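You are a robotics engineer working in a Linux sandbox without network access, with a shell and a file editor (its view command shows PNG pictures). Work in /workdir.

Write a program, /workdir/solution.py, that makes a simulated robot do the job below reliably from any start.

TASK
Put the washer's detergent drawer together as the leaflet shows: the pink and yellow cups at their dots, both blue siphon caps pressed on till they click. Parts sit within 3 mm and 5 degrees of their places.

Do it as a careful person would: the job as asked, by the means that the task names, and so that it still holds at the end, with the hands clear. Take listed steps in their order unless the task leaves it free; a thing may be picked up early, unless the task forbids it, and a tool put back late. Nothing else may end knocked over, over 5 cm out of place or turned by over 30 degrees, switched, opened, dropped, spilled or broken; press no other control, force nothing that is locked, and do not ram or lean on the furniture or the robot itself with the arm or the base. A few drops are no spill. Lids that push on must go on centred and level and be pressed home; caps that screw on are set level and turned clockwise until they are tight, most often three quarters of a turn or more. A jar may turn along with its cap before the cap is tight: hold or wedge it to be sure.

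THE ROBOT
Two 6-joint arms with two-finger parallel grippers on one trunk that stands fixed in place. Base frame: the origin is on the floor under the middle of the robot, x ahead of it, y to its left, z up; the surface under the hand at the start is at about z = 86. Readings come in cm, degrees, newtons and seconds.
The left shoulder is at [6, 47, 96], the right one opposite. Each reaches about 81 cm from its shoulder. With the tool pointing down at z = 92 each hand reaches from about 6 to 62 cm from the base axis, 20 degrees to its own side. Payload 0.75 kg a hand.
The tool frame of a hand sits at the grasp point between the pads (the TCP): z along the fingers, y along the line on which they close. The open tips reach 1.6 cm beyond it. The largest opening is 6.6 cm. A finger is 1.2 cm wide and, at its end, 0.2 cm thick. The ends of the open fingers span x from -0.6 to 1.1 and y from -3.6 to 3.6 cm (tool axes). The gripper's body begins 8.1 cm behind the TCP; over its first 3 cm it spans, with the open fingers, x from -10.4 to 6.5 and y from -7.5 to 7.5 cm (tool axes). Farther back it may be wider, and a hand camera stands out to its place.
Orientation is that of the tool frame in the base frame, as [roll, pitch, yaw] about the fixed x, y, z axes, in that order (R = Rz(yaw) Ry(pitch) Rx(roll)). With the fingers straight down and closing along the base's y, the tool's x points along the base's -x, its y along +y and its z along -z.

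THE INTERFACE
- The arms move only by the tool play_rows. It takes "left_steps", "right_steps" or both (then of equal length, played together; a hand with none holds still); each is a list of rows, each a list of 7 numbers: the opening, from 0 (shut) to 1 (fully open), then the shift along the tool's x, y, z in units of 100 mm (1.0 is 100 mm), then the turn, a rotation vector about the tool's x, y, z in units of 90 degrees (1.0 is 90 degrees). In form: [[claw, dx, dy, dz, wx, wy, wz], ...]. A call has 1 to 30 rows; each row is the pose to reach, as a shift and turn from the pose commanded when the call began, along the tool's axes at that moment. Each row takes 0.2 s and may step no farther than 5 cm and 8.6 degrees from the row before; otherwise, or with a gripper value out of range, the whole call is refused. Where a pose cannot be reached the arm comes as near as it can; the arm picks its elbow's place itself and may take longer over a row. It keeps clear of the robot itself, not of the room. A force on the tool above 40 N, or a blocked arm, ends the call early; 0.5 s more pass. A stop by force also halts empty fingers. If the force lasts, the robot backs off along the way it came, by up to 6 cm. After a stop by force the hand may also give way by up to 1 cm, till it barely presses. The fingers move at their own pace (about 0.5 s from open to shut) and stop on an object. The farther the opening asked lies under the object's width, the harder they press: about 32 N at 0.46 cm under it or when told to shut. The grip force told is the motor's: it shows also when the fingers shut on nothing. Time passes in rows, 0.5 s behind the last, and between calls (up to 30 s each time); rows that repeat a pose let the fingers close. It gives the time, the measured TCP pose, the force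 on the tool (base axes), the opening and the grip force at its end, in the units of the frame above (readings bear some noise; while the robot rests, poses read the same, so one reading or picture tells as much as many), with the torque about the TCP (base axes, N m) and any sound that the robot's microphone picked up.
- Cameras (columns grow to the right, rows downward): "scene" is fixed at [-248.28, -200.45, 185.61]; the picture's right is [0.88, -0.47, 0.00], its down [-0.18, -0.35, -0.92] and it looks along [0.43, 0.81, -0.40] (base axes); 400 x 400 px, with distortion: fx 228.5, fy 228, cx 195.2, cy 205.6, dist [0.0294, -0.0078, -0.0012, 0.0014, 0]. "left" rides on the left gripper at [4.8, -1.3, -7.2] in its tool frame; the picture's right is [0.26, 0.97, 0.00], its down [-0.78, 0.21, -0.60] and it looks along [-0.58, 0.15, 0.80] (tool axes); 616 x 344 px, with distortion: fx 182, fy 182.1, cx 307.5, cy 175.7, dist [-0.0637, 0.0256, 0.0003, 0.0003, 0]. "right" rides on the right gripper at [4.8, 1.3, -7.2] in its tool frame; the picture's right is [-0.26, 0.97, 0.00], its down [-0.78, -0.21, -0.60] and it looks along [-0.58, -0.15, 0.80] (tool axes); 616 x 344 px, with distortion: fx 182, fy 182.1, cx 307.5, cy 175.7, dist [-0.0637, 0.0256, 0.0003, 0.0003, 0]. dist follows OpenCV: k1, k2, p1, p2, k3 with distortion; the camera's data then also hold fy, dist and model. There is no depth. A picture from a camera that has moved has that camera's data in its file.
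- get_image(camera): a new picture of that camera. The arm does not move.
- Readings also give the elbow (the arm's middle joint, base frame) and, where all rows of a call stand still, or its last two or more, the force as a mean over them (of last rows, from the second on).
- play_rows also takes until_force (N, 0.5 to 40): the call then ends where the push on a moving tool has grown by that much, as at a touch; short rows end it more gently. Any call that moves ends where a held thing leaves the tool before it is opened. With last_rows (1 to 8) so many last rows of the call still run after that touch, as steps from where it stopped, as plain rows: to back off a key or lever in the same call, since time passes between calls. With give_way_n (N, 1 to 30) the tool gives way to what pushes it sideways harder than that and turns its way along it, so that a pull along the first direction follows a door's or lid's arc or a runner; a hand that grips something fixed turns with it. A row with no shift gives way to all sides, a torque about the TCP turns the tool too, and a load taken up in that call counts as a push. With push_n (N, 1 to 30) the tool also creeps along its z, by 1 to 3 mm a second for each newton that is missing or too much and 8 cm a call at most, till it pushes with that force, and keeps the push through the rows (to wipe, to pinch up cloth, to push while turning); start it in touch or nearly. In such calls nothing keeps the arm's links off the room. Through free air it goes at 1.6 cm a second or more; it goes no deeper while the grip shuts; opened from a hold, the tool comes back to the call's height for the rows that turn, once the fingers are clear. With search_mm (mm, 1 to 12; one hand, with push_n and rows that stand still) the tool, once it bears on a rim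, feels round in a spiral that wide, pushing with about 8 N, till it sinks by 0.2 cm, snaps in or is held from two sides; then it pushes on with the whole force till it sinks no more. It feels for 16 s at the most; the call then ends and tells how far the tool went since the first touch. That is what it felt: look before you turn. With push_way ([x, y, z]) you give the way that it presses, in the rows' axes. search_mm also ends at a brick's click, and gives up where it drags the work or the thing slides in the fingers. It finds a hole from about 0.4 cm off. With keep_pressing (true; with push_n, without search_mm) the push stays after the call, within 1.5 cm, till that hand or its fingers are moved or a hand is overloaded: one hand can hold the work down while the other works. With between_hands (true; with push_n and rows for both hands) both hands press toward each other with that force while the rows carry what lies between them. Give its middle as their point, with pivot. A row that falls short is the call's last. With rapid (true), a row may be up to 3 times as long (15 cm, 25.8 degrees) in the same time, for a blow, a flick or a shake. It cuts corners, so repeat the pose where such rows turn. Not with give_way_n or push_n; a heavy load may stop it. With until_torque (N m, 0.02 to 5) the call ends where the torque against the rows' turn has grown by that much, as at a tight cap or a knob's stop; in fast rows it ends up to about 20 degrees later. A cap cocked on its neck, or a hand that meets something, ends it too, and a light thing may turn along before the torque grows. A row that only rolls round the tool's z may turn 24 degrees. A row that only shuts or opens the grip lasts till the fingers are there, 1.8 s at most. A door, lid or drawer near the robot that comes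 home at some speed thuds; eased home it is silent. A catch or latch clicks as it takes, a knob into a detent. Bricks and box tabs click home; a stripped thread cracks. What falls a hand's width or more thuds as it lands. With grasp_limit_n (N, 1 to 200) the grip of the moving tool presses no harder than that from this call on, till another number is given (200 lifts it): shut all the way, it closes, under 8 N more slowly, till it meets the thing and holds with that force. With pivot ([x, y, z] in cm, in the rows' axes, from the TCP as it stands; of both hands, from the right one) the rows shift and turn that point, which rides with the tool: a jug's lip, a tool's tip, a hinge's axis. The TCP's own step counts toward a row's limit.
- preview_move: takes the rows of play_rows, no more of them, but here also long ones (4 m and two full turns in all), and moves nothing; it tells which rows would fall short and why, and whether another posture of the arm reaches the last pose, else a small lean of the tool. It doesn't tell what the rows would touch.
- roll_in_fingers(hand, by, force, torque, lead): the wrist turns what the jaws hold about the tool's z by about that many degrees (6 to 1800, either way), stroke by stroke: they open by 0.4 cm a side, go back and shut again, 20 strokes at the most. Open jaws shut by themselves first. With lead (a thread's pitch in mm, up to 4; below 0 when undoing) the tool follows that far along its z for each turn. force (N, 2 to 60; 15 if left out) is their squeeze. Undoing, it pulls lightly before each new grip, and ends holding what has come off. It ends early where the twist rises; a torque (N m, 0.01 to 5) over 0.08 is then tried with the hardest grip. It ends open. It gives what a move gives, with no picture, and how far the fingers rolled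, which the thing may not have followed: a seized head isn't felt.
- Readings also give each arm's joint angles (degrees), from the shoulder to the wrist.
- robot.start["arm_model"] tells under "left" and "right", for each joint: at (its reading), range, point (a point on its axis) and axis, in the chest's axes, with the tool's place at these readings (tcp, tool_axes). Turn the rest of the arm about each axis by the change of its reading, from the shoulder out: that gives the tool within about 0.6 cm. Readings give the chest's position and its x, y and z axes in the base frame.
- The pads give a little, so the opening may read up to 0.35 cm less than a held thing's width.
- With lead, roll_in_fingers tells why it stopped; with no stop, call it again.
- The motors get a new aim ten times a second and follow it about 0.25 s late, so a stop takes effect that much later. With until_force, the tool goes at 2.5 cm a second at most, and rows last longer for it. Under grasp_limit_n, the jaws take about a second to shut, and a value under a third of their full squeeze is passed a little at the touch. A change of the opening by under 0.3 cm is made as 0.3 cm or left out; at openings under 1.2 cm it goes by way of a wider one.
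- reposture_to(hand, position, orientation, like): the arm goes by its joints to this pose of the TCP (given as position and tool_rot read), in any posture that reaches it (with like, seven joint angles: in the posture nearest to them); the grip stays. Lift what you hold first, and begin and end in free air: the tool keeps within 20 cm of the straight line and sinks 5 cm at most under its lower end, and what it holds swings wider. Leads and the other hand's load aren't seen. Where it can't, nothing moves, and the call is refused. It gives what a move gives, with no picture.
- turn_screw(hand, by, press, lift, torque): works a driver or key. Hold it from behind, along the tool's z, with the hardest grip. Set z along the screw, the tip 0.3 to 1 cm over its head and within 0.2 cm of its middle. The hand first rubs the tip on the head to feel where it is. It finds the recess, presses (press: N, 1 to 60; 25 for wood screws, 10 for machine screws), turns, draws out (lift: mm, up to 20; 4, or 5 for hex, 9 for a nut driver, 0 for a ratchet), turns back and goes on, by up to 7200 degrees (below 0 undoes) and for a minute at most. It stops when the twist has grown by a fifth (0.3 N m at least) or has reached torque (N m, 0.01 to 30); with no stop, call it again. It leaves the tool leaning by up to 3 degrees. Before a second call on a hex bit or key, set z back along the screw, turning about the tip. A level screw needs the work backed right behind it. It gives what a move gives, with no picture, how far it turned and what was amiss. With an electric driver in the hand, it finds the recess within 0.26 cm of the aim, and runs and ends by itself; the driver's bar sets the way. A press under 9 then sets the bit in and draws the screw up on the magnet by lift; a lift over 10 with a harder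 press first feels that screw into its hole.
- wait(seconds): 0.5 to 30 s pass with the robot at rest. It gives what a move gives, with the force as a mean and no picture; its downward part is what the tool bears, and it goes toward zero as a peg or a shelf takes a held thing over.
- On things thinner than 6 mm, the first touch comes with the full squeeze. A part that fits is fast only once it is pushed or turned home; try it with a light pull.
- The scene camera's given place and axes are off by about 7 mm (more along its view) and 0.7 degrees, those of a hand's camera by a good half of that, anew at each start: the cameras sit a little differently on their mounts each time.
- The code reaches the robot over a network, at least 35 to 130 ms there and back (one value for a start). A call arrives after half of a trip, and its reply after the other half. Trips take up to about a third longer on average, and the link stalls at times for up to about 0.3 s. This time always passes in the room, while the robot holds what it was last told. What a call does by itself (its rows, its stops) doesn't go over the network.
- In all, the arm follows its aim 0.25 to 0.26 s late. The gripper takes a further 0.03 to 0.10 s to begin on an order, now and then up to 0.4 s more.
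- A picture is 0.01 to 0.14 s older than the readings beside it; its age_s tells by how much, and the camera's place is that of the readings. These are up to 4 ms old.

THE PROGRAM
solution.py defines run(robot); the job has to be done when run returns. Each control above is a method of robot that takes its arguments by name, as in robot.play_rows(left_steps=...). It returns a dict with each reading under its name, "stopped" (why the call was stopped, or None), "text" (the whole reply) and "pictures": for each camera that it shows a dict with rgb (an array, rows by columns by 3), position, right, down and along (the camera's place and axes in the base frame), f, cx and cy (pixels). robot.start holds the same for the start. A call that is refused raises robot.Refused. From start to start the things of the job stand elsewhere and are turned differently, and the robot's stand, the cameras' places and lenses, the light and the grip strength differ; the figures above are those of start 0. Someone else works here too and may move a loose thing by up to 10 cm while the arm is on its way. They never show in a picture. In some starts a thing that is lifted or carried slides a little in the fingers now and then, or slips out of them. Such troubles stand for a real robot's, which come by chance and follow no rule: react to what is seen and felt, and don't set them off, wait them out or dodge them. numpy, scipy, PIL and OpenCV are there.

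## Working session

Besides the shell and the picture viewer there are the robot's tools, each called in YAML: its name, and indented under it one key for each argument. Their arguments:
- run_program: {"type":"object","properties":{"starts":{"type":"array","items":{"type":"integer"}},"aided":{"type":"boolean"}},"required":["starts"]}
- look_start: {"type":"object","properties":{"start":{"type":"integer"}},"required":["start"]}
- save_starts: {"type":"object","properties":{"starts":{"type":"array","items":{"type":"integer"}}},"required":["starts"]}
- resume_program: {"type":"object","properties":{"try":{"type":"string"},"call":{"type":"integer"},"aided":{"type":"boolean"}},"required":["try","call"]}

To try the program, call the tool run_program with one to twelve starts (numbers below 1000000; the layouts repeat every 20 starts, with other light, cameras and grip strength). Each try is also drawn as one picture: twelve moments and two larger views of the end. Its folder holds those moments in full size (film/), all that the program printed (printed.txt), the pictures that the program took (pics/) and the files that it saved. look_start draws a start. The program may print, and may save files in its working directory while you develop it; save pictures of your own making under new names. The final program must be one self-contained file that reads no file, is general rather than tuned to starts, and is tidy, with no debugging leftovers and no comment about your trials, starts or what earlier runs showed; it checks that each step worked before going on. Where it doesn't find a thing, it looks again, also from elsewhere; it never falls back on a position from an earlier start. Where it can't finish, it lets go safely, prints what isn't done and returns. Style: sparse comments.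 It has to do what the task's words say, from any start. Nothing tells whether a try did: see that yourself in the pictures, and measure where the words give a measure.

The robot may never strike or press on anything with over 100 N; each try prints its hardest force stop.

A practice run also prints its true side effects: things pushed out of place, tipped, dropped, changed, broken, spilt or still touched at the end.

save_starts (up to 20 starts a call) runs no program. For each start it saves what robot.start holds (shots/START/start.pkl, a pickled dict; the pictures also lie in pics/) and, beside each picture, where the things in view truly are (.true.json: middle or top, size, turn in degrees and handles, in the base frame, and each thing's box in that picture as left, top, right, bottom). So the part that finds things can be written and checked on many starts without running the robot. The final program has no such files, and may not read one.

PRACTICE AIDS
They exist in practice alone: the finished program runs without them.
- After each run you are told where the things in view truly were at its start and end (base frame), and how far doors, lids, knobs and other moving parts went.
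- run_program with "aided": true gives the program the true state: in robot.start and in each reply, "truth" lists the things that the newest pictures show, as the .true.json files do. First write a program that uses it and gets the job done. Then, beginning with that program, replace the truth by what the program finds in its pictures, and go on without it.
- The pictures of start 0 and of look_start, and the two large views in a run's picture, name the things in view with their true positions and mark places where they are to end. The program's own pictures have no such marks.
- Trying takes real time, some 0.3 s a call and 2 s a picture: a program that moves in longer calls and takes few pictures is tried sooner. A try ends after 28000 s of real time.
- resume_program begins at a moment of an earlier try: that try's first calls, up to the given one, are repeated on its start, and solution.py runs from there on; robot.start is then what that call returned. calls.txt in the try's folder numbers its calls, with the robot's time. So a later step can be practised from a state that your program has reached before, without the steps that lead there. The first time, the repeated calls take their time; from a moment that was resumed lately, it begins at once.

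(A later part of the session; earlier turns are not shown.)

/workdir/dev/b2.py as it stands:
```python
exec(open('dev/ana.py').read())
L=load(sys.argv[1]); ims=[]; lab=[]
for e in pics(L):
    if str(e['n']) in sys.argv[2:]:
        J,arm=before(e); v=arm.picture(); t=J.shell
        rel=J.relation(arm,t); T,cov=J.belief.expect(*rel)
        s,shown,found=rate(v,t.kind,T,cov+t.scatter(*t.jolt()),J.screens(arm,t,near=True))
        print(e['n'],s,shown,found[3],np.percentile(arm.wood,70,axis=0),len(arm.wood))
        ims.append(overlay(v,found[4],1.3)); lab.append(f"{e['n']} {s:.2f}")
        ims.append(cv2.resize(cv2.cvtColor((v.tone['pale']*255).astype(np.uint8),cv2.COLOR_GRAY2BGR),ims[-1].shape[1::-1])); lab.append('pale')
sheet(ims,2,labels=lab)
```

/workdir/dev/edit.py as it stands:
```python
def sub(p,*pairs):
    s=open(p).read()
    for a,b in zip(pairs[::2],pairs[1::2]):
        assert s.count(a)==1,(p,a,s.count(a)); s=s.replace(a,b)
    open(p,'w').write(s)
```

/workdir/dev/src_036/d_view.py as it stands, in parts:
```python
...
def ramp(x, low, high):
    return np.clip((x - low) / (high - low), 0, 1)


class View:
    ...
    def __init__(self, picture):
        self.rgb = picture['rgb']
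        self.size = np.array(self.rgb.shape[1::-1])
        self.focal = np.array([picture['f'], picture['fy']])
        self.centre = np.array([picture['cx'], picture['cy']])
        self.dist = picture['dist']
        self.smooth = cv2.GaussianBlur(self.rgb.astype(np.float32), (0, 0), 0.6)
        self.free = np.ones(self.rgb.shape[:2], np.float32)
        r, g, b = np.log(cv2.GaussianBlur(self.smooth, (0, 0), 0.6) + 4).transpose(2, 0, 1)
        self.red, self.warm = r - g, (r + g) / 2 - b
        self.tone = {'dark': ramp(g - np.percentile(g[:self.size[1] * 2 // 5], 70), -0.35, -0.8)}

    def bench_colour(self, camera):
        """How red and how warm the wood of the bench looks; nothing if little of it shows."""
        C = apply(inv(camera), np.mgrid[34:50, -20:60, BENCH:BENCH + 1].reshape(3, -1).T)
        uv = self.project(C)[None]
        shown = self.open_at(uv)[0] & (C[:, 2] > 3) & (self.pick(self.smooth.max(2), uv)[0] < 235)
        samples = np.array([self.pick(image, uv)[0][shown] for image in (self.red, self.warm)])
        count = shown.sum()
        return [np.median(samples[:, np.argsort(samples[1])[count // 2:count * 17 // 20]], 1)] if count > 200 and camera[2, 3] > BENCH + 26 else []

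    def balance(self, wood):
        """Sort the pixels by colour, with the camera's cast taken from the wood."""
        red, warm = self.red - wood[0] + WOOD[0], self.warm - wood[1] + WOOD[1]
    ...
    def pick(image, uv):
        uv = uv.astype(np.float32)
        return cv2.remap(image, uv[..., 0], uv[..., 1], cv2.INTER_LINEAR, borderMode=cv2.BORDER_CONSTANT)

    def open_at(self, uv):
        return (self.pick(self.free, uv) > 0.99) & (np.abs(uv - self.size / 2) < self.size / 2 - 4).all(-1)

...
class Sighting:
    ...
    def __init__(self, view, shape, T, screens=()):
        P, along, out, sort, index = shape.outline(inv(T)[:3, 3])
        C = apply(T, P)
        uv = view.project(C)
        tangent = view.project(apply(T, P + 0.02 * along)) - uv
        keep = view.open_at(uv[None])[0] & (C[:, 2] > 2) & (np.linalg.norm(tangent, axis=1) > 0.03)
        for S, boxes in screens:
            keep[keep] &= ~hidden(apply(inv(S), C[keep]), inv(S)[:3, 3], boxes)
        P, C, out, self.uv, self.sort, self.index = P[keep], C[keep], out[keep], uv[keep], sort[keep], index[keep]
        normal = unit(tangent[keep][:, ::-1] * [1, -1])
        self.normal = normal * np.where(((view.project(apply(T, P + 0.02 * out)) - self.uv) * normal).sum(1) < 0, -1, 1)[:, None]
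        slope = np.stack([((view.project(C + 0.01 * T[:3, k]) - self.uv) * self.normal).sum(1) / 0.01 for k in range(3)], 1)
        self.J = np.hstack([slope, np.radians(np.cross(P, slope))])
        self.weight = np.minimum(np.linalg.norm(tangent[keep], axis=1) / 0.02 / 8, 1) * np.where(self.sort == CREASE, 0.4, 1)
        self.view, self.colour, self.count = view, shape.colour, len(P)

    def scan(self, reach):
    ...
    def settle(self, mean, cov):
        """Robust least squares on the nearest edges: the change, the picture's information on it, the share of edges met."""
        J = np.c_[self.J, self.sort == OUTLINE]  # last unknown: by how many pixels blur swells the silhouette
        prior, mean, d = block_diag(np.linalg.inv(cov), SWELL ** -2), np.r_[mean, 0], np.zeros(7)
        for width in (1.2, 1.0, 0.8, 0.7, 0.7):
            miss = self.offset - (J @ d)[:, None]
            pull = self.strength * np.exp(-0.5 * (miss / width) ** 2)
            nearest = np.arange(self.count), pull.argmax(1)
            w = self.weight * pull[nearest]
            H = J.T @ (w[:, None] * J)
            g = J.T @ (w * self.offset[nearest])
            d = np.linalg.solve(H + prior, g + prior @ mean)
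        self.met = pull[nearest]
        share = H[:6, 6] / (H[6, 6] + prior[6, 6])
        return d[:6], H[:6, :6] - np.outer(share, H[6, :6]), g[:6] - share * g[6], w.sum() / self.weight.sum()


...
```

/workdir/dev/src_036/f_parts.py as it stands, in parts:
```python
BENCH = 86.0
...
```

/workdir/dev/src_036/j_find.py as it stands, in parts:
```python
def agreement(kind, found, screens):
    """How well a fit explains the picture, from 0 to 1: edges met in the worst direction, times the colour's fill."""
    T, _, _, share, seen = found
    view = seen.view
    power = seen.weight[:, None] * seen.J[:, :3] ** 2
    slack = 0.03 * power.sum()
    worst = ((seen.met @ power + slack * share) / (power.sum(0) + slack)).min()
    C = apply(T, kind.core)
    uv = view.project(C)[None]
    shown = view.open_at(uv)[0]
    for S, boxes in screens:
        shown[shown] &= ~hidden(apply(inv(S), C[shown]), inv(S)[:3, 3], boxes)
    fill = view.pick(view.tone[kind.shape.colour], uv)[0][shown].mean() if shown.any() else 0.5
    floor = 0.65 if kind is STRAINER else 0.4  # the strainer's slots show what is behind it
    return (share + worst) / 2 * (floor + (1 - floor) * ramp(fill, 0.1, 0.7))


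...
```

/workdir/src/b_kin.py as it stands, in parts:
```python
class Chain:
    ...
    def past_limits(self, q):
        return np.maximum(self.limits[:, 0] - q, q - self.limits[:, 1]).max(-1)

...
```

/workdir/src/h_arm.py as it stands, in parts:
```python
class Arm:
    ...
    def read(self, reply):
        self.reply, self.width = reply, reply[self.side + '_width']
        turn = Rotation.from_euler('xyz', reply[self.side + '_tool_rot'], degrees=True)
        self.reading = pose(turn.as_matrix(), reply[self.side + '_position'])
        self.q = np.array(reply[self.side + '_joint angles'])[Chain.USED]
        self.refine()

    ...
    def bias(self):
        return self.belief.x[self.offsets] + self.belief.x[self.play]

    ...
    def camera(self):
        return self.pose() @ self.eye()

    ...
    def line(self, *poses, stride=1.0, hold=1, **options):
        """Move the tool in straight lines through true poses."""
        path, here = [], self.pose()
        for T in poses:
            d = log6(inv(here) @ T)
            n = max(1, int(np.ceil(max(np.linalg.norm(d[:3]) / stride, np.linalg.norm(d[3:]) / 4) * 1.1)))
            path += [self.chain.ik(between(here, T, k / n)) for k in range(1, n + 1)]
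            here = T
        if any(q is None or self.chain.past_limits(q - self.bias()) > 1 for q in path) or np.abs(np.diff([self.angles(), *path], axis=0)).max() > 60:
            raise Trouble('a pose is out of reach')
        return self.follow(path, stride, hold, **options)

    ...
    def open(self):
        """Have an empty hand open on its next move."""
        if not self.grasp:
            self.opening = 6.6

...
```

View /workdir/dev/v.png

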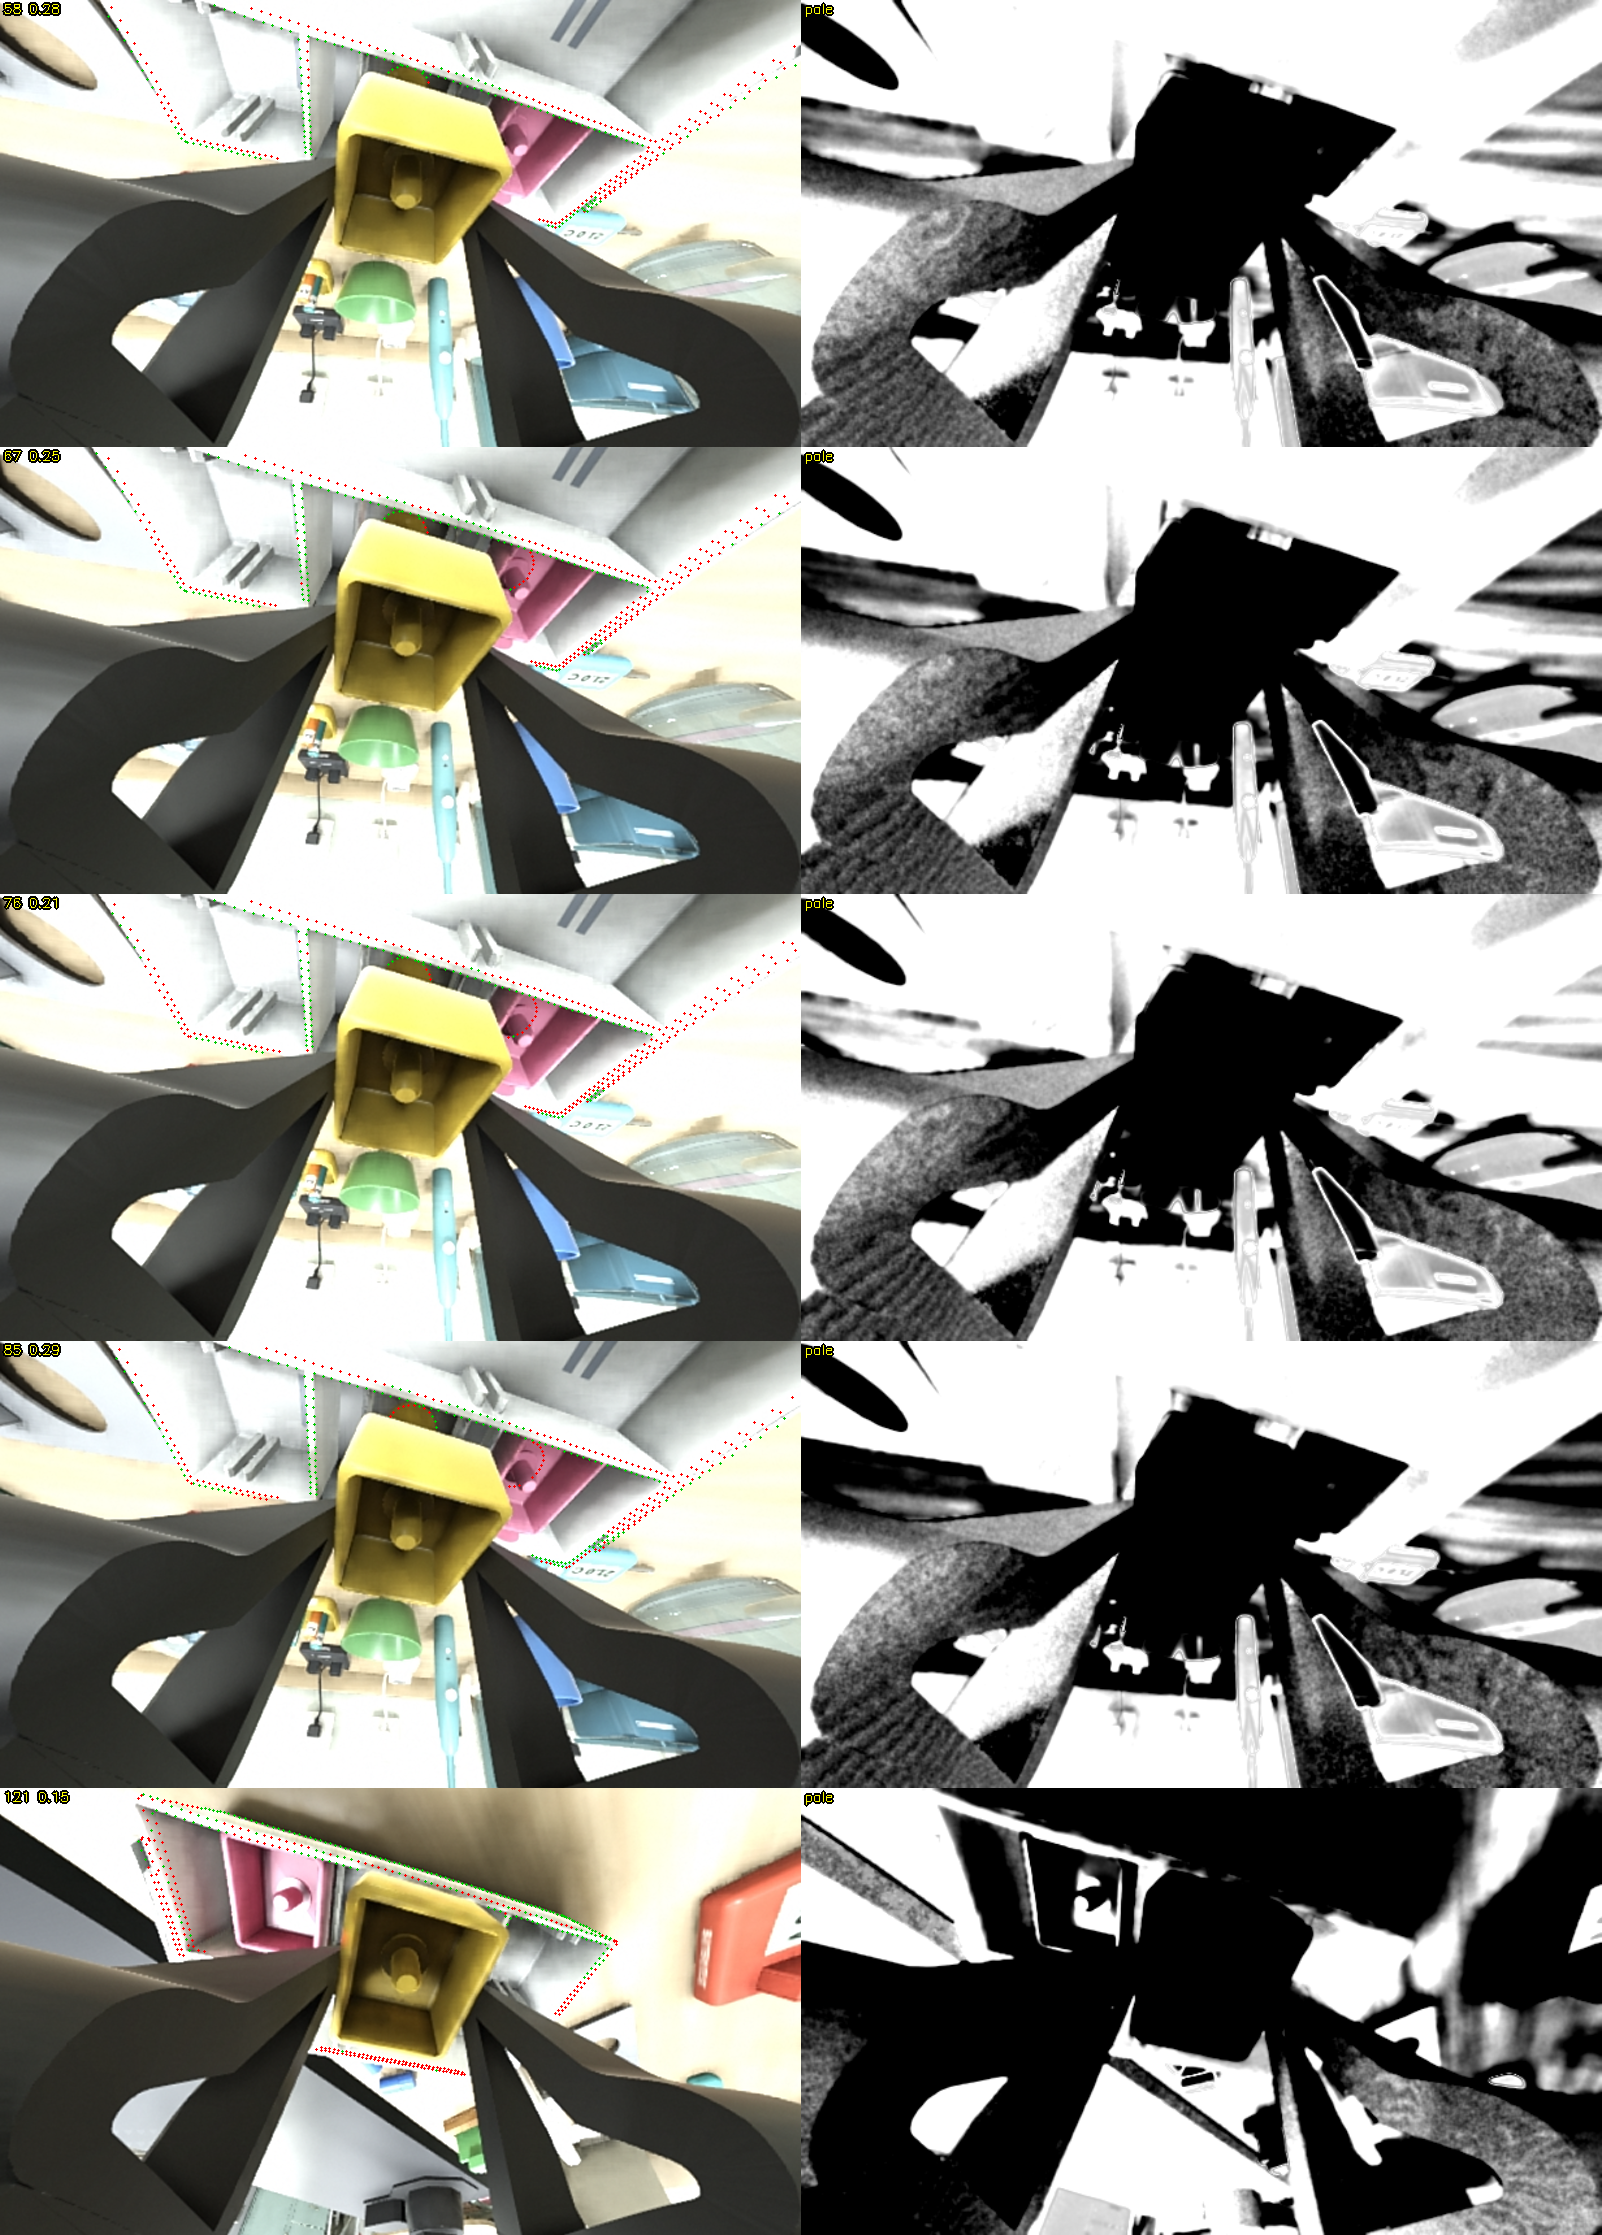

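```bash
cd /workdir; cat src/i_plan.py; cat dev/edit.py; cat dev/ok.sh dev/n.sh; cat dev/x3.py; cat dev/harness.py; cat dev/replay.py | head -40
```

```text
@lru_cache(None)
def hand_points(opening):
    """Points on the fingers and the gripper's body in the tool frame, and the room each needs."""
    fingers = [[x, side * (opening / 2 + y), 1.6 - t] for t in (0, 0.5, 1, 1.5, 2, 2.7, 3.4, 4.2, 5, 6, 7, 8, 9) for side in (-1, 1)
               for x in (-0.07 - 0.35 * t, 0.39, 0.84 + 0.21 * t + 0.8 * (t > 5.5)) for y in (0, min(0.26 + 0.41 * t, 2.8))]
    body = [[x, y, z] for x0, x1, half, z0, z1 in ((-2.6, 2.4, 7.6, -10.1, -7.6), (-10.8, -3, 3, -13.7, -9.7), (3, 6.6, 2, -9.2, -7.1))
            for x in np.linspace(x0, x1, int((x1 - x0) / 1.5) + 2) for y in np.linspace(-half, half, int(half / 0.75) + 2) for z in (z0, z1)]
    return np.array(fingers + body), np.r_[[0.05] * len(fingers), [0.6] * len(body)]


class Field:
    """The bench as far as it is free of clutter: from its front edge out to the line x = back, and round the points P of the parts."""

    def __init__(self, front, back, P):
        self.front, self.sides, self.ys = front, (P[:, 1].min(), P[:, 1].max() + 5), np.arange(-60, 70, 2)
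        self.backs = np.array([P[np.abs(P[:, 1] - y) < 4, 0].max(initial=back) for y in self.ys])

    def beyond(self, P):
        return P[:, 0] - np.interp(P[:, 1], self.ys, self.backs)


class Scene:
    """Obstacles: (kind, pose) pairs, the bench, and the clutter beyond the field."""

    def __init__(self, items, field):
        self.items, self.field = items, field
        self.solids = [(inv(T), apply(T, kind.middle), kind.radius, kind.bulk) for kind, T in items]

    def plus(self, *items):
        return Scene(self.items + list(items), self.field)

    def gaps(self, P, cap=3.0):
        x, z = self.field.beyond(P), P[:, 2] - BENCH
        gap = np.minimum(cap, np.minimum(np.maximum(11 - x, z - 20), np.maximum(2 - x, z - 4.5)))
        for to_local, middle, radius, boxes in self.solids:
            near = np.linalg.norm(P - middle, axis=1) < radius + cap
            if near.any():
                gap[near] = np.minimum(gap[near], gap_to(apply(to_local, P[near]), boxes))
        return gap

    def room(self, chain, q, opening, load=None):
        """Clearance of the fingers and their load, and of the rest of the arm, beyond what they need."""
        elbow, wrist, T = chain.joints(q)
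        points, need = hand_points(round(opening, 1))
        if load is not None:
            points, need = np.vstack([points, load]), np.r_[need, np.zeros(len(load))]
        P = apply(T, points)
        gap = np.minimum(self.gaps(P), P[:, 2] - BENCH - 0.1) - need
        links = np.vstack([wrist + np.linspace(0, 8, 4)[:, None] * T[:3, 2], np.linspace(wrist, elbow, 14)])
        return gap[need < 0.5].min(), min(gap[need > 0.5].min(), self.gaps(links, 7.0).min() - 4.0)


def raised(chain, T, rise):
    """Joint angles for a pose lifted by rise, drawn in toward the shoulder as far as that takes."""
    inward = unit((chain.shoulder - T[:3, 3]) * [1, 1, 0])
    for back in np.arange(0, 30, 1.5):
        q = chain.ik(shift(rise * Z + back * inward) @ T)
        if q is not None and q[2] - chain.crook > 16 and q[4] < chain.limits[4, 1] - 2:
            return q
    return None


def route(arm, goal, scene, load):
    """The shortest of some paths in joint angles that keeps clear of the scene."""
    chain, start = arm.chain, arm.angles()
    ends = [chain.fk(q) for q in (start, goal)]
    near = [min(scene.room(chain, q, arm.span(), load)) - 0.25 for q in (start, goal)]

    def samples(path):
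        return np.vstack([np.linspace(a, b, int(np.abs((b - a) / [2, 2, 2, 4, 4, 8]).max()) + 2) for a, b in zip([start, *path], path)])

    def shortfall(path):
        worst = 0
        for q in samples(path):
            at = chain.fk(q)[:3, 3]
            need = min(2.0, *[gap + 0.2 * np.linalg.norm(at - T[:3, 3]) for gap, T in zip(near, ends)])
            worst = max(worst, need - min(scene.room(chain, q, arm.span(), load)))
            if worst > best[0]:
                break
        return worst

    def roundabout():
        for _ in range(400):
            vias = [raised(chain, shift(RNG.normal(0, RNG.choice([2, 6, 12]), 3) * [1, 1, 0]) @ T, RNG.uniform(0, 16)) for T in ends]
            if best[0] > 0.6 and all(q is not None for q in vias):
                yield [*vias, goal]

    paths, low = [[goal]], min(T[2, 3] for T in ends)
    for height in low + np.array([2.5, 5, 8, 12, 17, 23, 29]):
        a, b = [raised(chain, T, max(0, height - T[2, 3])) for T in ends]
        if a is not None and b is not None:
            between_ends = (a + b) / 2
            paths += [[a, goal], [b, goal], [a, b, goal]] + [[a, between_ends + [0, -lean, lean, 0, 0, 0], b, goal] for lean in (10, 25)]
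    paths.sort(key=lambda path: np.abs(np.diff([start, *path], axis=0) / [2, 2, 2, 4, 4, 8]).max(1).sum())
    best = 3, None
    for path in chain_of(paths, roundabout()):
        worst = shortfall(path)
        if worst < best[0] - 0.05:
            best = worst, path
        if worst <= 0:
            break
    if best[0] > 1.5:
        raise Trouble('no free way for the arm')
    return best[1]


def aimed(yaw, tilt, point):
    return pose(rot(Z, yaw) @ rot(Y, 180 - tilt), point)


def vantages(arm, point, distance, scene, way, load):
    """Postures, easiest first, from which the camera sees a point clear of the fingers; if given, looking along way."""
    ray = unit([-0.22, 0, 1])
    T = np.array([aimed(yaw, tilt, point) for yaw in range(0, 360, 15) for tilt in range(-30, 46, 15)]) @ shift(-arm.lens[:3, 3] - distance * ray)
    wanted, leeway = (unit([0.3, 0, -1]), 25) if way is None else (unit(way), 12)
    q = arm.chain.solve(T)
    cost = arm.chain.strain(q) + (np.degrees(np.arccos(np.clip(T[:, :3, :3] @ ray @ wanted, -1, 1))) / leeway) ** 2
    return ((cost[k], q[k]) for k in np.argsort(cost) if cost[k] < np.inf and min(scene.room(arm.chain, q[k], 6.6, load)) > 2)


@lru_cache(64)
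def variants(kind, options, rolls):
    """For each grasp in every turn and roll: the level tool pose, the rolled one, and what the roll costs."""
    level = np.array([[turn @ g.tool for turn in kind.turns for _ in rolls] for g in options])
    tools = np.array([[turn @ (g.rolled(roll) if roll else g.tool) for turn in kind.turns for roll in rolls] for g in options])
    return level, tools, np.tile(np.abs(rolls) / 4, len(kind.turns)) + [[g.fee] for g in options]


class Holds:
    """The ways in which arms can hold a part at a pose and lift it by rise; cost is by arm, grasp and variant."""

    def __init__(self, arms, kind, T, rise, picking, scene=None, options=None):
        self.grasps = options or kind.grasps
        level, tools, extra = variants(kind, tuple(self.grasps), kind.rolls if picking else (0,))
        self.arms, self.tools, self.slack = arms, T @ tools, NARROW if picking else RELEASE
        self.scene = scene.plus((kind, T)) if scene and picking else scene
        self.low, self.high = [np.array([arm.chain.solve(shift(h * Z) @ self.tools) for arm in arms]) for h in (0, rise)]
        slope, lean = np.abs((T @ level)[..., 2, 1]), np.degrees(np.arccos(np.clip(-self.tools[..., 2, 2], -1, 1)))
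        self.cost = np.array([arm.chain.strain(a) + arm.chain.strain(b) for arm, a, b in zip(arms, self.low, self.high)]) / 2
        fits = (slope < (0.8 if picking and kind.leans else 0.25)) & (lean < np.where(self.tools[..., 2, 0] > 0, 50, 61))
        self.cost += np.where(fits, (lean / 35) ** 2 + np.minimum(60 * slope ** 2, 6) + extra, np.inf)
        self.bound, self.checked = self.cost.min(2), {}

    def check(self, a, g):
        """Raise the bound for an arm and grasp to the cost of its best variant that keeps clear; gives that tool pose."""
        if (a, g) not in self.checked:
            best, chain, opening = (np.inf, None), self.arms[a].chain, self.grasps[g].width + self.slack
            for v in np.argsort(self.cost[a, g]):
                if self.cost[a, g, v] >= best[0]:
                    break
                fingers, body = self.scene.room(chain, self.low[a, g, v], opening)
                cost = self.cost[a, g, v] + 2 * max(0, 1.2 - body) + 2 * max(0, 0.3 - fingers)
                if min(fingers, body) > 0 and cost < best[0] and min(self.scene.room(chain, self.high[a, g, v], opening)) > 0:
                    best = cost, self.tools[g, v]
            self.bound[a, g], self.checked[a, g] = best
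        return self.checked[a, g]


class Held:
    """The one hold of a part that is in a hand already."""

    def __init__(self, arms, kind):
        self.arms, self.grasps, self.scene, self.checked = arms, kind.grasps, None, {}
        self.bound = np.array([[0 if arm.grasp is grasp else np.inf for grasp in self.grasps] for arm in arms])


Way = namedtuple('Way', 'cost arm grasp tools', defaults=[None] * 3)


def best_way(*ends, extra=0):
    """The cheapest arm and grasp that serve all the given holds; those without a scene are not checked for room."""
    while True:
        total = sum(end.bound for end in ends) + extra
        a, g = np.unravel_index(total.argmin(), total.shape)
        if total[a, g] == np.inf:
            return Way(np.inf)
        unchecked = [end for end in ends if end.scene and (a, g) not in end.checked]
        if not unchecked:
            return Way(total[a, g], ends[0].arms[a], ends[0].grasps[g], [end.checked.get((a, g)) for end in ends])
        unchecked[0].check(a, g)
def sub(p,*pairs):
    s=open(p).read()
    for a,b in zip(pairs[::2],pairs[1::2]):
        assert s.count(a)==1,(p,a,s.count(a)); s=s.replace(a,b)
    open(p,'w').write(s)
#!/bin/bash
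# usage: ok.sh NNN : offsets, snaps and troubles of a batch
cd /workdir; export OMP_NUM_THREADS=1
python dev/sc.py "$1_*" | cut -c5-
for d in runs/$1_*; do echo ${d#runs/} snaps $(grep -c 'snap' $d/notes.txt) shifted $(grep -c SHIFTED $d/notes.txt) $(grep TROUBLE $d/notes.txt | sed 's/TROUBLE the//' | cut -c1-60); done
#!/bin/bash
# usage: n.sh RUN [pattern]  -> compact notes
grep -E "${2:-.}" runs/$1/notes.txt | grep -Ev "^(left_|right_|time_s|left joints|right joints|chest|heard)" | sed 's/  */ /g; s/\[ /[/g; s/ \]/]/g; s/\b0\././g' | cut -c1-${3:-150}
def run(robot):
    develop(robot, Job, Job.work)


# ---- development harness (not part of the final program) ----
import pickle, base64, zlib, traceback, time as _time
LOG = []
class Recorder:
    def __init__(self, robot):
        self._r, self.start, self.Refused, self.n, self.truth, self.pic, self.t = robot, robot.start, robot.Refused, 0, robot.start.get('truth'), None, 0
    def __getattr__(self, name):
        def call(**kw):
            r = getattr(self._r, name)(**kw)
            self.n += 1; self.t = r.get('time_s', self.t)
            if r.get('truth'): self.truth = r['truth']
            if name == 'get_image':
                p = dict(r['pictures'][kw['camera']]); p['rgb'] = cv2.imencode('.png', p['rgb'])[1].tobytes(); self.pic = p
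                LOG.append(dict(k='pic', n=self.n, side=kw['camera'], pic=p, truth=r.get('truth'), pre=snap(), tag=caller()))
            else:
                LOG.append(dict(k='move', n=self.n, name=name, kw=kw, tag=caller(), reply={k: v for k, v in r.items() if k not in ('pictures',)}))
                odd = [l for l in r['text'].split('\n') if any(w in l.lower() for w in ('sound', 'heard', 'click', 'thud'))]
                if r.get('stopped') or odd: note('REPLY', r.get('stopped'), odd)
            return r
        return call
def caller():
    return '/'.join(f.name for f in traceback.extract_stack() if f.filename.endswith('solution.py') and f.name not in ('call', 'caller', 'run', 'send', 'picture', 'wrapped', 'main'))
JOB = None
def snap():
    J = JOB
    if J is None or not hasattr(J, 'things'): return None
    ref = lambda c: None if c is None else ('arm', c.side) if isinstance(c, Arm) else ('thing', c.name)
    plain = lambda o, skip: {k: v for k, v in vars(o).items() if k not in skip}
    return pickle.dumps(dict(x=J.belief.x, P=J.belief.P,
        arms=[{**plain(a, ('robot', 'belief', 'chain', 'reply')), 'grasp': a.grasp and next((n, k.grasps.index(a.grasp)) for n, k in KINDS.items() if a.grasp in k.grasps), 'reply': {k: v for k, v in a.reply.items() if k not in ('pictures', 'truth', 'arm_model')}, 'chain': vars(a.chain)} for a in J.arms],
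        things={n: {**plain(t, ('belief', 'kind', 'carrier')), 'carrier': ref(t.carrier)} for n, t in J.things.items()},
        job={**plain(J, ('belief', 'arms', 'things', 'shell', 'busy', 'robot', 'view')), 'busy': ref(J.busy), 'field': vars(J.field)}))
def oldgrasp(d,n,k):
    if 'penalty' in d['job'] or not n.startswith('cap') or k<6: return k
    return next(i for i,g in enumerate(CAP.grasps) if g.width<2 and g.tilt==[-55,-55,55,60,65,70,90,-90][k-6])
def restore(blob, robot, cls):
    d = pickle.loads(blob); J = cls.__new__(cls); J.belief = Belief(); J.belief.x, J.belief.P = d['x'].copy(), d['P'].copy(); J.arms = []; J.things = {}
    for v in d['arms']:
        a = Arm.__new__(Arm); a.wood = []; vars(a).update(v); a.chain = Chain.__new__(Chain); vars(a.chain).update(v['chain']); a.robot, a.belief = robot, J.belief; a.grasp = v.get('grasp') and KINDS[v['grasp'][0]].grasps[oldgrasp(d,*v['grasp']) % len(KINDS[v['grasp'][0]].grasps)]; J.arms.append(a)
    J.arms = tuple(J.arms)
    for n, v in d['things'].items():
        t = Thing.__new__(Thing); t.sided=t.fallen=t.perched=False; t.fixed=n in d["job"].get("done",()); t.lead=0; vars(t).update(v); t.kind, t.belief = KINDS[n], J.belief; J.things[n] = t
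    deref = lambda c: None if c is None else J.arms[c[1] == 'right'] if c[0] == 'arm' else J.things[c[1]]
    for t in J.things.values(): t.carrier = deref(t.carrier)
    J.penalty = {name: np.zeros((2, len(kind.grasps))) for name, kind in KINDS.items()}; J.released, J.presses, J.troubles, J.doubts, J.dots = set(), [], [], {}, None; vars(J).update(d['job']); J.busy = deref(J.busy); J.shell = J.things['shell']; J.robot = robot
    J.penalty = {n: p if p.shape[1] == len(KINDS[n].grasps) else np.zeros((2, len(KINDS[n].grasps))) for n, p in J.penalty.items()}
    f = J.field; J.field = Field(20, 60, np.array([[40, -20], [40, 35]])) if isinstance(f, dict) else Field(f[0], f[1], np.array([[30, f[2]], [30, f[3] - 5]]))
    if isinstance(f, dict): vars(J.field).update(f)
    return J
NOTES = []
def note(*a):
    NOTES.append(f'[{REC.n}] ' + ' '.join(np.array2string(x, precision=2, suppress_small=True, max_line_width=200) if isinstance(x, np.ndarray) else f'{x:.2f}' if isinstance(x, float) else str(x) for x in a))
def mark(name): LOG.append(dict(k='mark', n=REC.n, name=name, state=snap())); note('MARK', name)
_look = Crew.look
def wrapped(self, arm, *things, **kw):
    before = [t.pose() for t in things]; a0 = arm.pose()
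    r = _look(self, arm, *things, **kw); LOG[-1]['post'] = snap(); LOG[-1]['scores'] = dict(zip([t.name for t in things], r))
    note('look', LOG[-1]['tag'].split('/')[-3:-1], *[x for t, s, T in zip(things, r, before) for x in (t.name, s if s is None else float(s), log6(inv(inv(a0) @ T) @ inv(arm.pose()) @ t.pose()))])
    return r
Crew.look = wrapped
def develop(robot, cls, body, blob=None):
    global JOB, REC
    REC = Recorder(robot); t0 = _time.time()
    try:
        if blob: JOB = restore(zlib.decompress(base64.b64decode(blob[0])), REC, cls); REC.n = blob[1]
        else: JOB = cls(REC)
        body(JOB)
    except Exception:
        note(traceback.format_exc()); print(traceback.format_exc()[-150:])
    LOG.append(dict(k='mark', n=REC.n, name='end', state=snap()))
    note('real', _time.time() - t0, 'cpu', _time.process_time(), 'sim', float(REC.t))
    pickle.dump(LOG, open('log.pkl', 'wb')); open('notes.txt', 'w').write('\n'.join(NOTES) + '\n')
# shadow replay of whole runs with the present estimator: replay.py [v] [NAME] RUN...   (stats: believed - true in the shell frame)
exec(open('dev/ana.py').read())
from collections import defaultdict
REC=Fake(); REC.n=0; Crew.look=_look
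runs=[a for a in sys.argv[1:] if '_start' in a]; V=[a[2:] for a in sys.argv[1:] if a.startswith('v=')]
for a in sys.argv[1:]:
    if a.startswith('x='): exec(a[2:])
D=defaultdict(list); SC=defaultdict(list)
def nm(c): return c and getattr(c,'name',None) or c and c.side
for run in runs:
    L=load(run); J=None; last=None
    for e in pics(L):
        J0,a0=before(e)
        if J is None: J,_=before(e); rb=J.robot
        arm=J.arms[e['side']=='right']; rb.pic=decode(e)
        for n,t0 in J0.things.items():
            t=J.things[n]; was=last and last.things[n]
            if was is None or nm(t0.carrier)==nm(was.carrier) and (t0.base is None)==(was.base is None) and (t0.base is None or np.allclose(t0.base,was.base)): continue
            if t0.base is None: t.base is not None and t.found() and t.forget(); continue
            if not t.found(): continue
            if isinstance(t0.carrier,Arm):
                A=J.arms[t0.carrier.side=='right']; g=t0.carrier.grasp; b=inv(A.pose())@t.pose(); ideal=inv(g.tool)@t.kind.nearest(inv(g.tool),b)
                slip=log6(shift(-PAD)@b@inv(ideal)@shift(PAD))*[1,0,1,0,1,0]; t.put(shift(PAD)@exp6(slip)@shift(-PAD)@ideal,A,0.08,0.04,0.08,0.7,1.2,0.7); A.grasp=g
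            elif t0.carrier is not None: t.put(t0.base,J.shell,*((0.12,0.12,0.3,2,2,1.5) if isinstance(was.carrier,Arm) else (0.07,0.04,0.04,0.4,0.4,0.6)))
            elif isinstance(was.carrier,Arm): t.rest(t0.pose(),0.5,10 if t.kind is CAP else 3)
            elif 'scores' in e: t.rest(t.pose()@inv(was.pose())@t0.pose(),.2,2)
        arm.width,arm.travelled,arm.q=a0.width,a0.travelled,a0.q
        if 'scores' not in e:
            miss=[t for t in J.things.values() if not t.found()]
            J.scan(arm,miss if 'locate' in e['tag'] else None); last=after(L,e)[0]
            for n in ('cap 1','cap 2'):
                a,b=J.things['cap 1'],J.things['cap 2']; c=last.things['cap 1']
                if a.found() and b.found() and c.found() and not a.carrier and not b.carrier and np.linalg.norm(a.middle()-c.middle())>np.linalg.norm(b.middle()-c.middle()):
                    J.things['cap 1'],J.things['cap 2']=b,a; a.name,b.name=b.name,a.name
            for n in ('cap 1','cap 2'):
                t,c=J.things[n],last.things[n]
                if t.found() and c.found() and t.pose()[:3,2]@c.pose()[:3,2]<0: t.rest(t.pose()@shift(3.7*Z)@pose(rot(Y,180)),.3,3)
            continue
        last=after(L,e)[0]
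        if 'genexpr>/go' in e['tag'] and J.held(arm) and J.shell.found(): J.shell.doubt(0.1,0.1,0,0,0,0.7); J.held(arm).doubt(0.04,0.01,0.04,0.3,1,0.3)
```

```bash
cd /workdir; export OMP_NUM_THREADS=1; cp -r src dev/src_037b; python - <<'E'
exec(open('dev/edit.py').read())
sub('src/d_view.py',
"""        self.free = np.ones(self.rgb.shape[:2], np.float32)
""","""        self.free = np.ones(self.rgb.shape[:2], np.float32)
        self.burnt = cv2.erode(ramp(self.smooth.min(2), 240, 250), np.ones((3, 3), np.uint8))
""",
"""        shown = self.open_at(uv)[0] & (C[:, 2] > 3) & (self.pick(self.smooth.max(2), uv)[0] < 235)
        samples = np.array([self.pick(image, uv)[0][shown] for image in (self.red, self.warm)])
        count = shown.sum()
        return [np.median(samples[:, np.argsort(samples[1])[count // 2:count * 17 // 20]], 1)] if count > 200 and camera[2, 3] > BENCH + 26 else []
""","""        shown = self.open_at(uv)[0] & (C[:, 2] > 3)
        usable = shown & (self.pick(self.smooth.max(2), uv)[0] < 235)
        samples, count = np.array([self.pick(image, uv)[0][usable] for image in (self.red, self.warm)]), usable.sum()
        if count < max(200, 0.4 * shown.sum()) or camera[2, 3] < BENCH + 26:
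            return []
        return [np.median(samples[:, np.argsort(samples[1])[count // 2:count * 17 // 20]], 1)]
""",
"""        self.view, self.colour, self.count = view, shape.colour, len(P)
""","""        self.view, self.colour, self.count = view, shape.colour, len(P)
""",
"""        self.met = pull[nearest]
""","""        self.met = pull[nearest]
        self.due = self.weight * (1 - 0.75 * self.view.pick(self.view.burnt, self.uv[None])[0] * (1 - self.met))  # glare hides edges
""",
"w.sum() / self.weight.sum()","w.sum() / self.due.sum()")
sub('src/j_find.py',"power = seen.weight[:, None] * seen.J[:, :3] ** 2","power = seen.due[:, None] * seen.J[:, :3] ** 2")
E
dev/build.sh dev/harness.py dev/x3.py; sed -i 's/J,arm=before(e); v=arm.picture()/J,arm=before(e); arm.wood=[] if "nowood" in sys.argv else arm.wood; v=arm.picture()/; s/np.percentile(arm.wood,70,axis=0),/np.percentile(arm.wood or [WOOD],70,axis=0),/' dev/b2.py; python dev/b2.py 037_start208 58 67 76 85 121;  python dev/b2.py 037_start208 58 67 76 85 121 nowood; cat dev/sv.py; sed -n 40,80p dev/replay.py; ls runs | tail -40 | tr '\n' ' '
```

```text
58 0.4429008146651079 0.46 0.4840222644890128 [0.062 0.148] 1
67 0.4064518068302373 0.48133333333333334 0.441553655676144 [0.062 0.148] 1
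76 0.3802675426811908 0.4853723404255319 0.42980768156224686 [0.062 0.148] 1
85 0.4036814547317381 0.4748677248677249 0.423703959038003 [0.062 0.148] 1
121 0.19677774336970827 0.5536261491317671 0.3597161532460413 [0.062 0.148] 1
58 0.44336730312517825 0.46 0.4919164544157013 [0.09 0.25] 0
67 0.3947760493328114 0.4773936170212766 0.4433230291696175 [0.09 0.25] 0
76 0.3981938069886935 0.4800531914893617 0.45436094098959223 [0.09 0.25] 0
85 0.42640530457615566 0.49074074074074076 0.4692569881818848 [0.09 0.25] 0
121 0.46077408291685834 0.5495403472931563 0.5710362355201365 [0.09 0.25] 0
# usage: sv.py cut : store the survey part of the logs;  sv.py [v] [names] : replay the surveys' scans with the present code
import re
exec(open('dev/ana.py').read())
if sys.argv[1:]==['cut']:
    os.makedirs('dev/sv',exist_ok=True)
    for d in sorted(glob.glob('runs/03[3-9]_*')+glob.glob('runs/02[579]_*')+glob.glob('runs/04*')):
        f='dev/sv/'+d[5:]+'.pkl'
        if os.path.exists(f) or not os.path.exists(d+'/log.pkl'): continue
        P=[e for e in pics(load(d)) if 'survey' in e['tag'] or e['n']<24 and 'overview' in e['tag']][:7]
        if len(P)>=6: pickle.dump(P,open(f,'wb'))
    sys.exit()
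import time
note=lambda *a: "v" in sys.argv and print(*a)
for f in sorted(glob.glob('dev/sv/*.pkl')):
    names=[a for a in sys.argv[1:] if a not in('v','old')]
    if names and not any(re.search(a,f) for a in names): continue
    P=pickle.load(open(f,'rb')); e0=[e for e in P if e['side']=='left'][0]; J,_=before(e0); t0=time.time()
    for e in P[P.index(e0):][:3]:
        K,A=before(e); arm=J.arms[0]; arm.q,arm.reading,arm.width,arm.travelled,arm.robot=A.q,A.reading,A.width,A.travelled,A.robot
        J.scan(arm)
    tr=alltruth(P); a,b,n=[],[],[]
    for t in J.known():
        c=[apply(T,k.middle) for k,T,_ in tr if k is t.kind]
        if c and t.kind is not LEAFLET: a.append(t.middle()[:2]); b.append(min(c,key=lambda p:np.linalg.norm(p-t.middle()))[:2]); n.append(t.name)
    a,b=np.array(a)@[1,1j],np.array(b)@[1,1j]; M=np.c_[b,np.ones(len(b))]; r=np.abs(a-M@np.linalg.lstsq(M,a,rcond=None)[0])
    print(f[7:-4],len(n),'res %.2f %s'%(r.max(),n[r.argmax()]),'abs %.1f'%np.abs(a-b).mean(),'low',*[f'{t.name} {t.score:.2f}' for t in J.things.values() if t.score<SURE],'%ds'%(time.time()-t0),flush=True)
        if 'genexpr>/go' in e['tag'] and J.held(arm) and J.shell.found(): J.shell.doubt(0.1,0.1,0,0,0,0.7); J.held(arm).doubt(0.04,0.01,0.04,0.3,1,0.3)
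        things=[J.things[n] for n in e['scores'] if J.things[n].found()]; sc=J.look(arm,*things)
        for t,s in zip(things,sc):
            where='hand' if t.carrier is arm else 'seat' if t.carrier else 'bench'
            if s is not None and (e['scores'][t.name] or 0)>.3: SC[t.name[:3],where].append(s)
            tr=truths(e['truth']); S=[T for k,T,o in tr if k is SHELL]; c=[o for k,T,o in tr if k is t.kind]
            if not c or t.kind is SHELL: continue
            o=min(c,key=lambda o:np.linalg.norm(o['centre']-t.middle())); d=''
            if S and J.shell.found() and 'shell' in e['scores']:
                d=apply(inv(J.shell.pose()),t.middle())-apply(inv(S[0]),o['centre']); x=unit((inv(J.shell.pose())@arm.pose())[:3,0]*[1,1,0])
                if where=='hand': D[t.name[:3],'touch' if 'genexpr' in e['tag'] else 'free'].append([*d,d@x,d@np.cross(Z,x),abs(tipped(t.pose())-o['tilt'])])
                d=d.round(2)
            elif where=='hand': D[t.name[:3],'air'].append([0,0,t.middle()[2]-o['centre'][2],0,0,abs(tipped(t.pose())-o['tilt'])])
            if any(t.name.startswith(v) for v in V): print(run[4:],e['n'],t.name,e['tag'].split('/')[-3][:6],'%.2f/%.2f'%(s or 0,e['scores'][t.name] or 0),'tilt %.1f/%d'%(tipped(t.pose()),o['tilt']),'dz %.2f'%(t.middle()[2]-o['centre'][2]),d)
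for k in sorted(D): a=np.array(D[k]); print(k,len(a),np.median(a,0).round(2),a.std(0).round(2))
print(' '.join(f"{k[0]}/{k[1]} {np.median(SC[k]):.2f}>{min(SC[k]):.2f}" for k in sorted(SC)))
033_start96 034_start100 034_start101 034_start102 034_start103 034_start104 034_start105 034_start106 034_start107 034_start108 034_start97 034_start98 034_start99 035_start109 035_start110 035_start111 035_start112 035_start113 035_start114 035_start115 035_start116 035_start117 035_start118 035_start119 035_start123 036_start200 036_start201 036_start202 036_start203 036_start204 036_start205 036_start206 036_start207 036_start208 036_start209 036_start210 036_start211 037_start202 037_start203 037_start208 
```

```bash
cd /workdir; export OMP_NUM_THREADS=1; head -5 dev/lay.py; python dev/sv.py cut; (python dev/replay.py 035_start123 035_start109 2>&1 | tail -1) & python dev/sv.py 'start(208|123|20[23]|11[0-5])' ; wait; grep -E 'start(123|11[0-5])' dev/svB.txt dev/svA.txt
```

```text
exec(open('dev/meas.py').read())
KIND={'detergent drawer shell':('shell',SHELL),'softener cup':('pink',CUPS['pink']),'bleach cup':('yellow',CUPS['yellow']),'cup cover':('cover',COVER),'front panel':('panel',PANEL),'siphon cap':('cap',CAP),'drying block':('block',BLOCK),'detergent drawer leaflet':('leaflet',LEAFLET),'liquid gate':('gate',GATE),'strainer plate':('strainer',STRAINER)}
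def true_pose(o):
    n,k=KIND[o['name']]; x,y,z=o['centre']
    if n=='leaflet': return at(x,y,o['yaw']+90,0)@pose(rot(Y,30),[-9.65,0,86.5])
035_start110 10 res 0.10 panel abs 0.6 low panel 0.45 9s
035_start111 10 res 0.18 cover abs 0.6 low strainer 0.45 11s
035_start112 10 res 0.14 cover abs 0.8 low 7s
035_start113 10 res 0.13 gate abs 1.1 low 7s
035_start114 10 res 0.10 block abs 0.8 low 7s
035_start115 10 res 0.12 cover abs 0.3 low 7s
035_start123 10 res 0.22 pink abs 1.1 low pink 0.49 strainer 0.45 8s
037_start202 10 res 0.10 cover abs 0.4 low 7s
037_start203 10 res 0.18 cover abs 1.7 low 7s
037_start208 10 res 0.24 shell abs 1.0 low pink 0.45 gate 0.48 shell 0.46 20s
cap/bench 0.82>0.63 cap/hand 0.70>0.47 cap/seat 0.72>0.56 cov/bench 0.70>0.55 cov/hand 0.65>0.46 cov/seat 0.59>0.55 gat/bench 0.52>0.41 gat/hand 0.59>0.40 gat/seat 0.61>0.60 pan/bench 0.44>0.32 pan/hand 0.28>0.17 pan/seat 0.56>0.52 pin/bench 0.54>0.43 pin/hand 0.53>0.42 pin/seat 0.48>0.36 she/bench 0.58>0.36 str/bench 0.43>0.32 str/hand 0.52>0.30 str/seat 0.56>0.48 yel/bench 0.62>0.45 yel/hand 0.47>0.36 yel/seat 0.55>0.30
```

```bash
cd /workdir; export OMP_NUM_THREADS=1; python - <<'E'
exec(open('dev/edit.py').read())
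sub('src/h_arm.py',"self.chain.past_limits(q - self.bias()) > 1 for","self.chain.past_limits(q - self.bias()) > 0 for")
sub('src/i_plan.py',"q[4] < chain.limits[4, 1] - 2:","q[4] < chain.limits[4, 1] - 3.5:")
E
dev/build.sh dev/harness.py dev/x3.py
```

```text
(no output)
```

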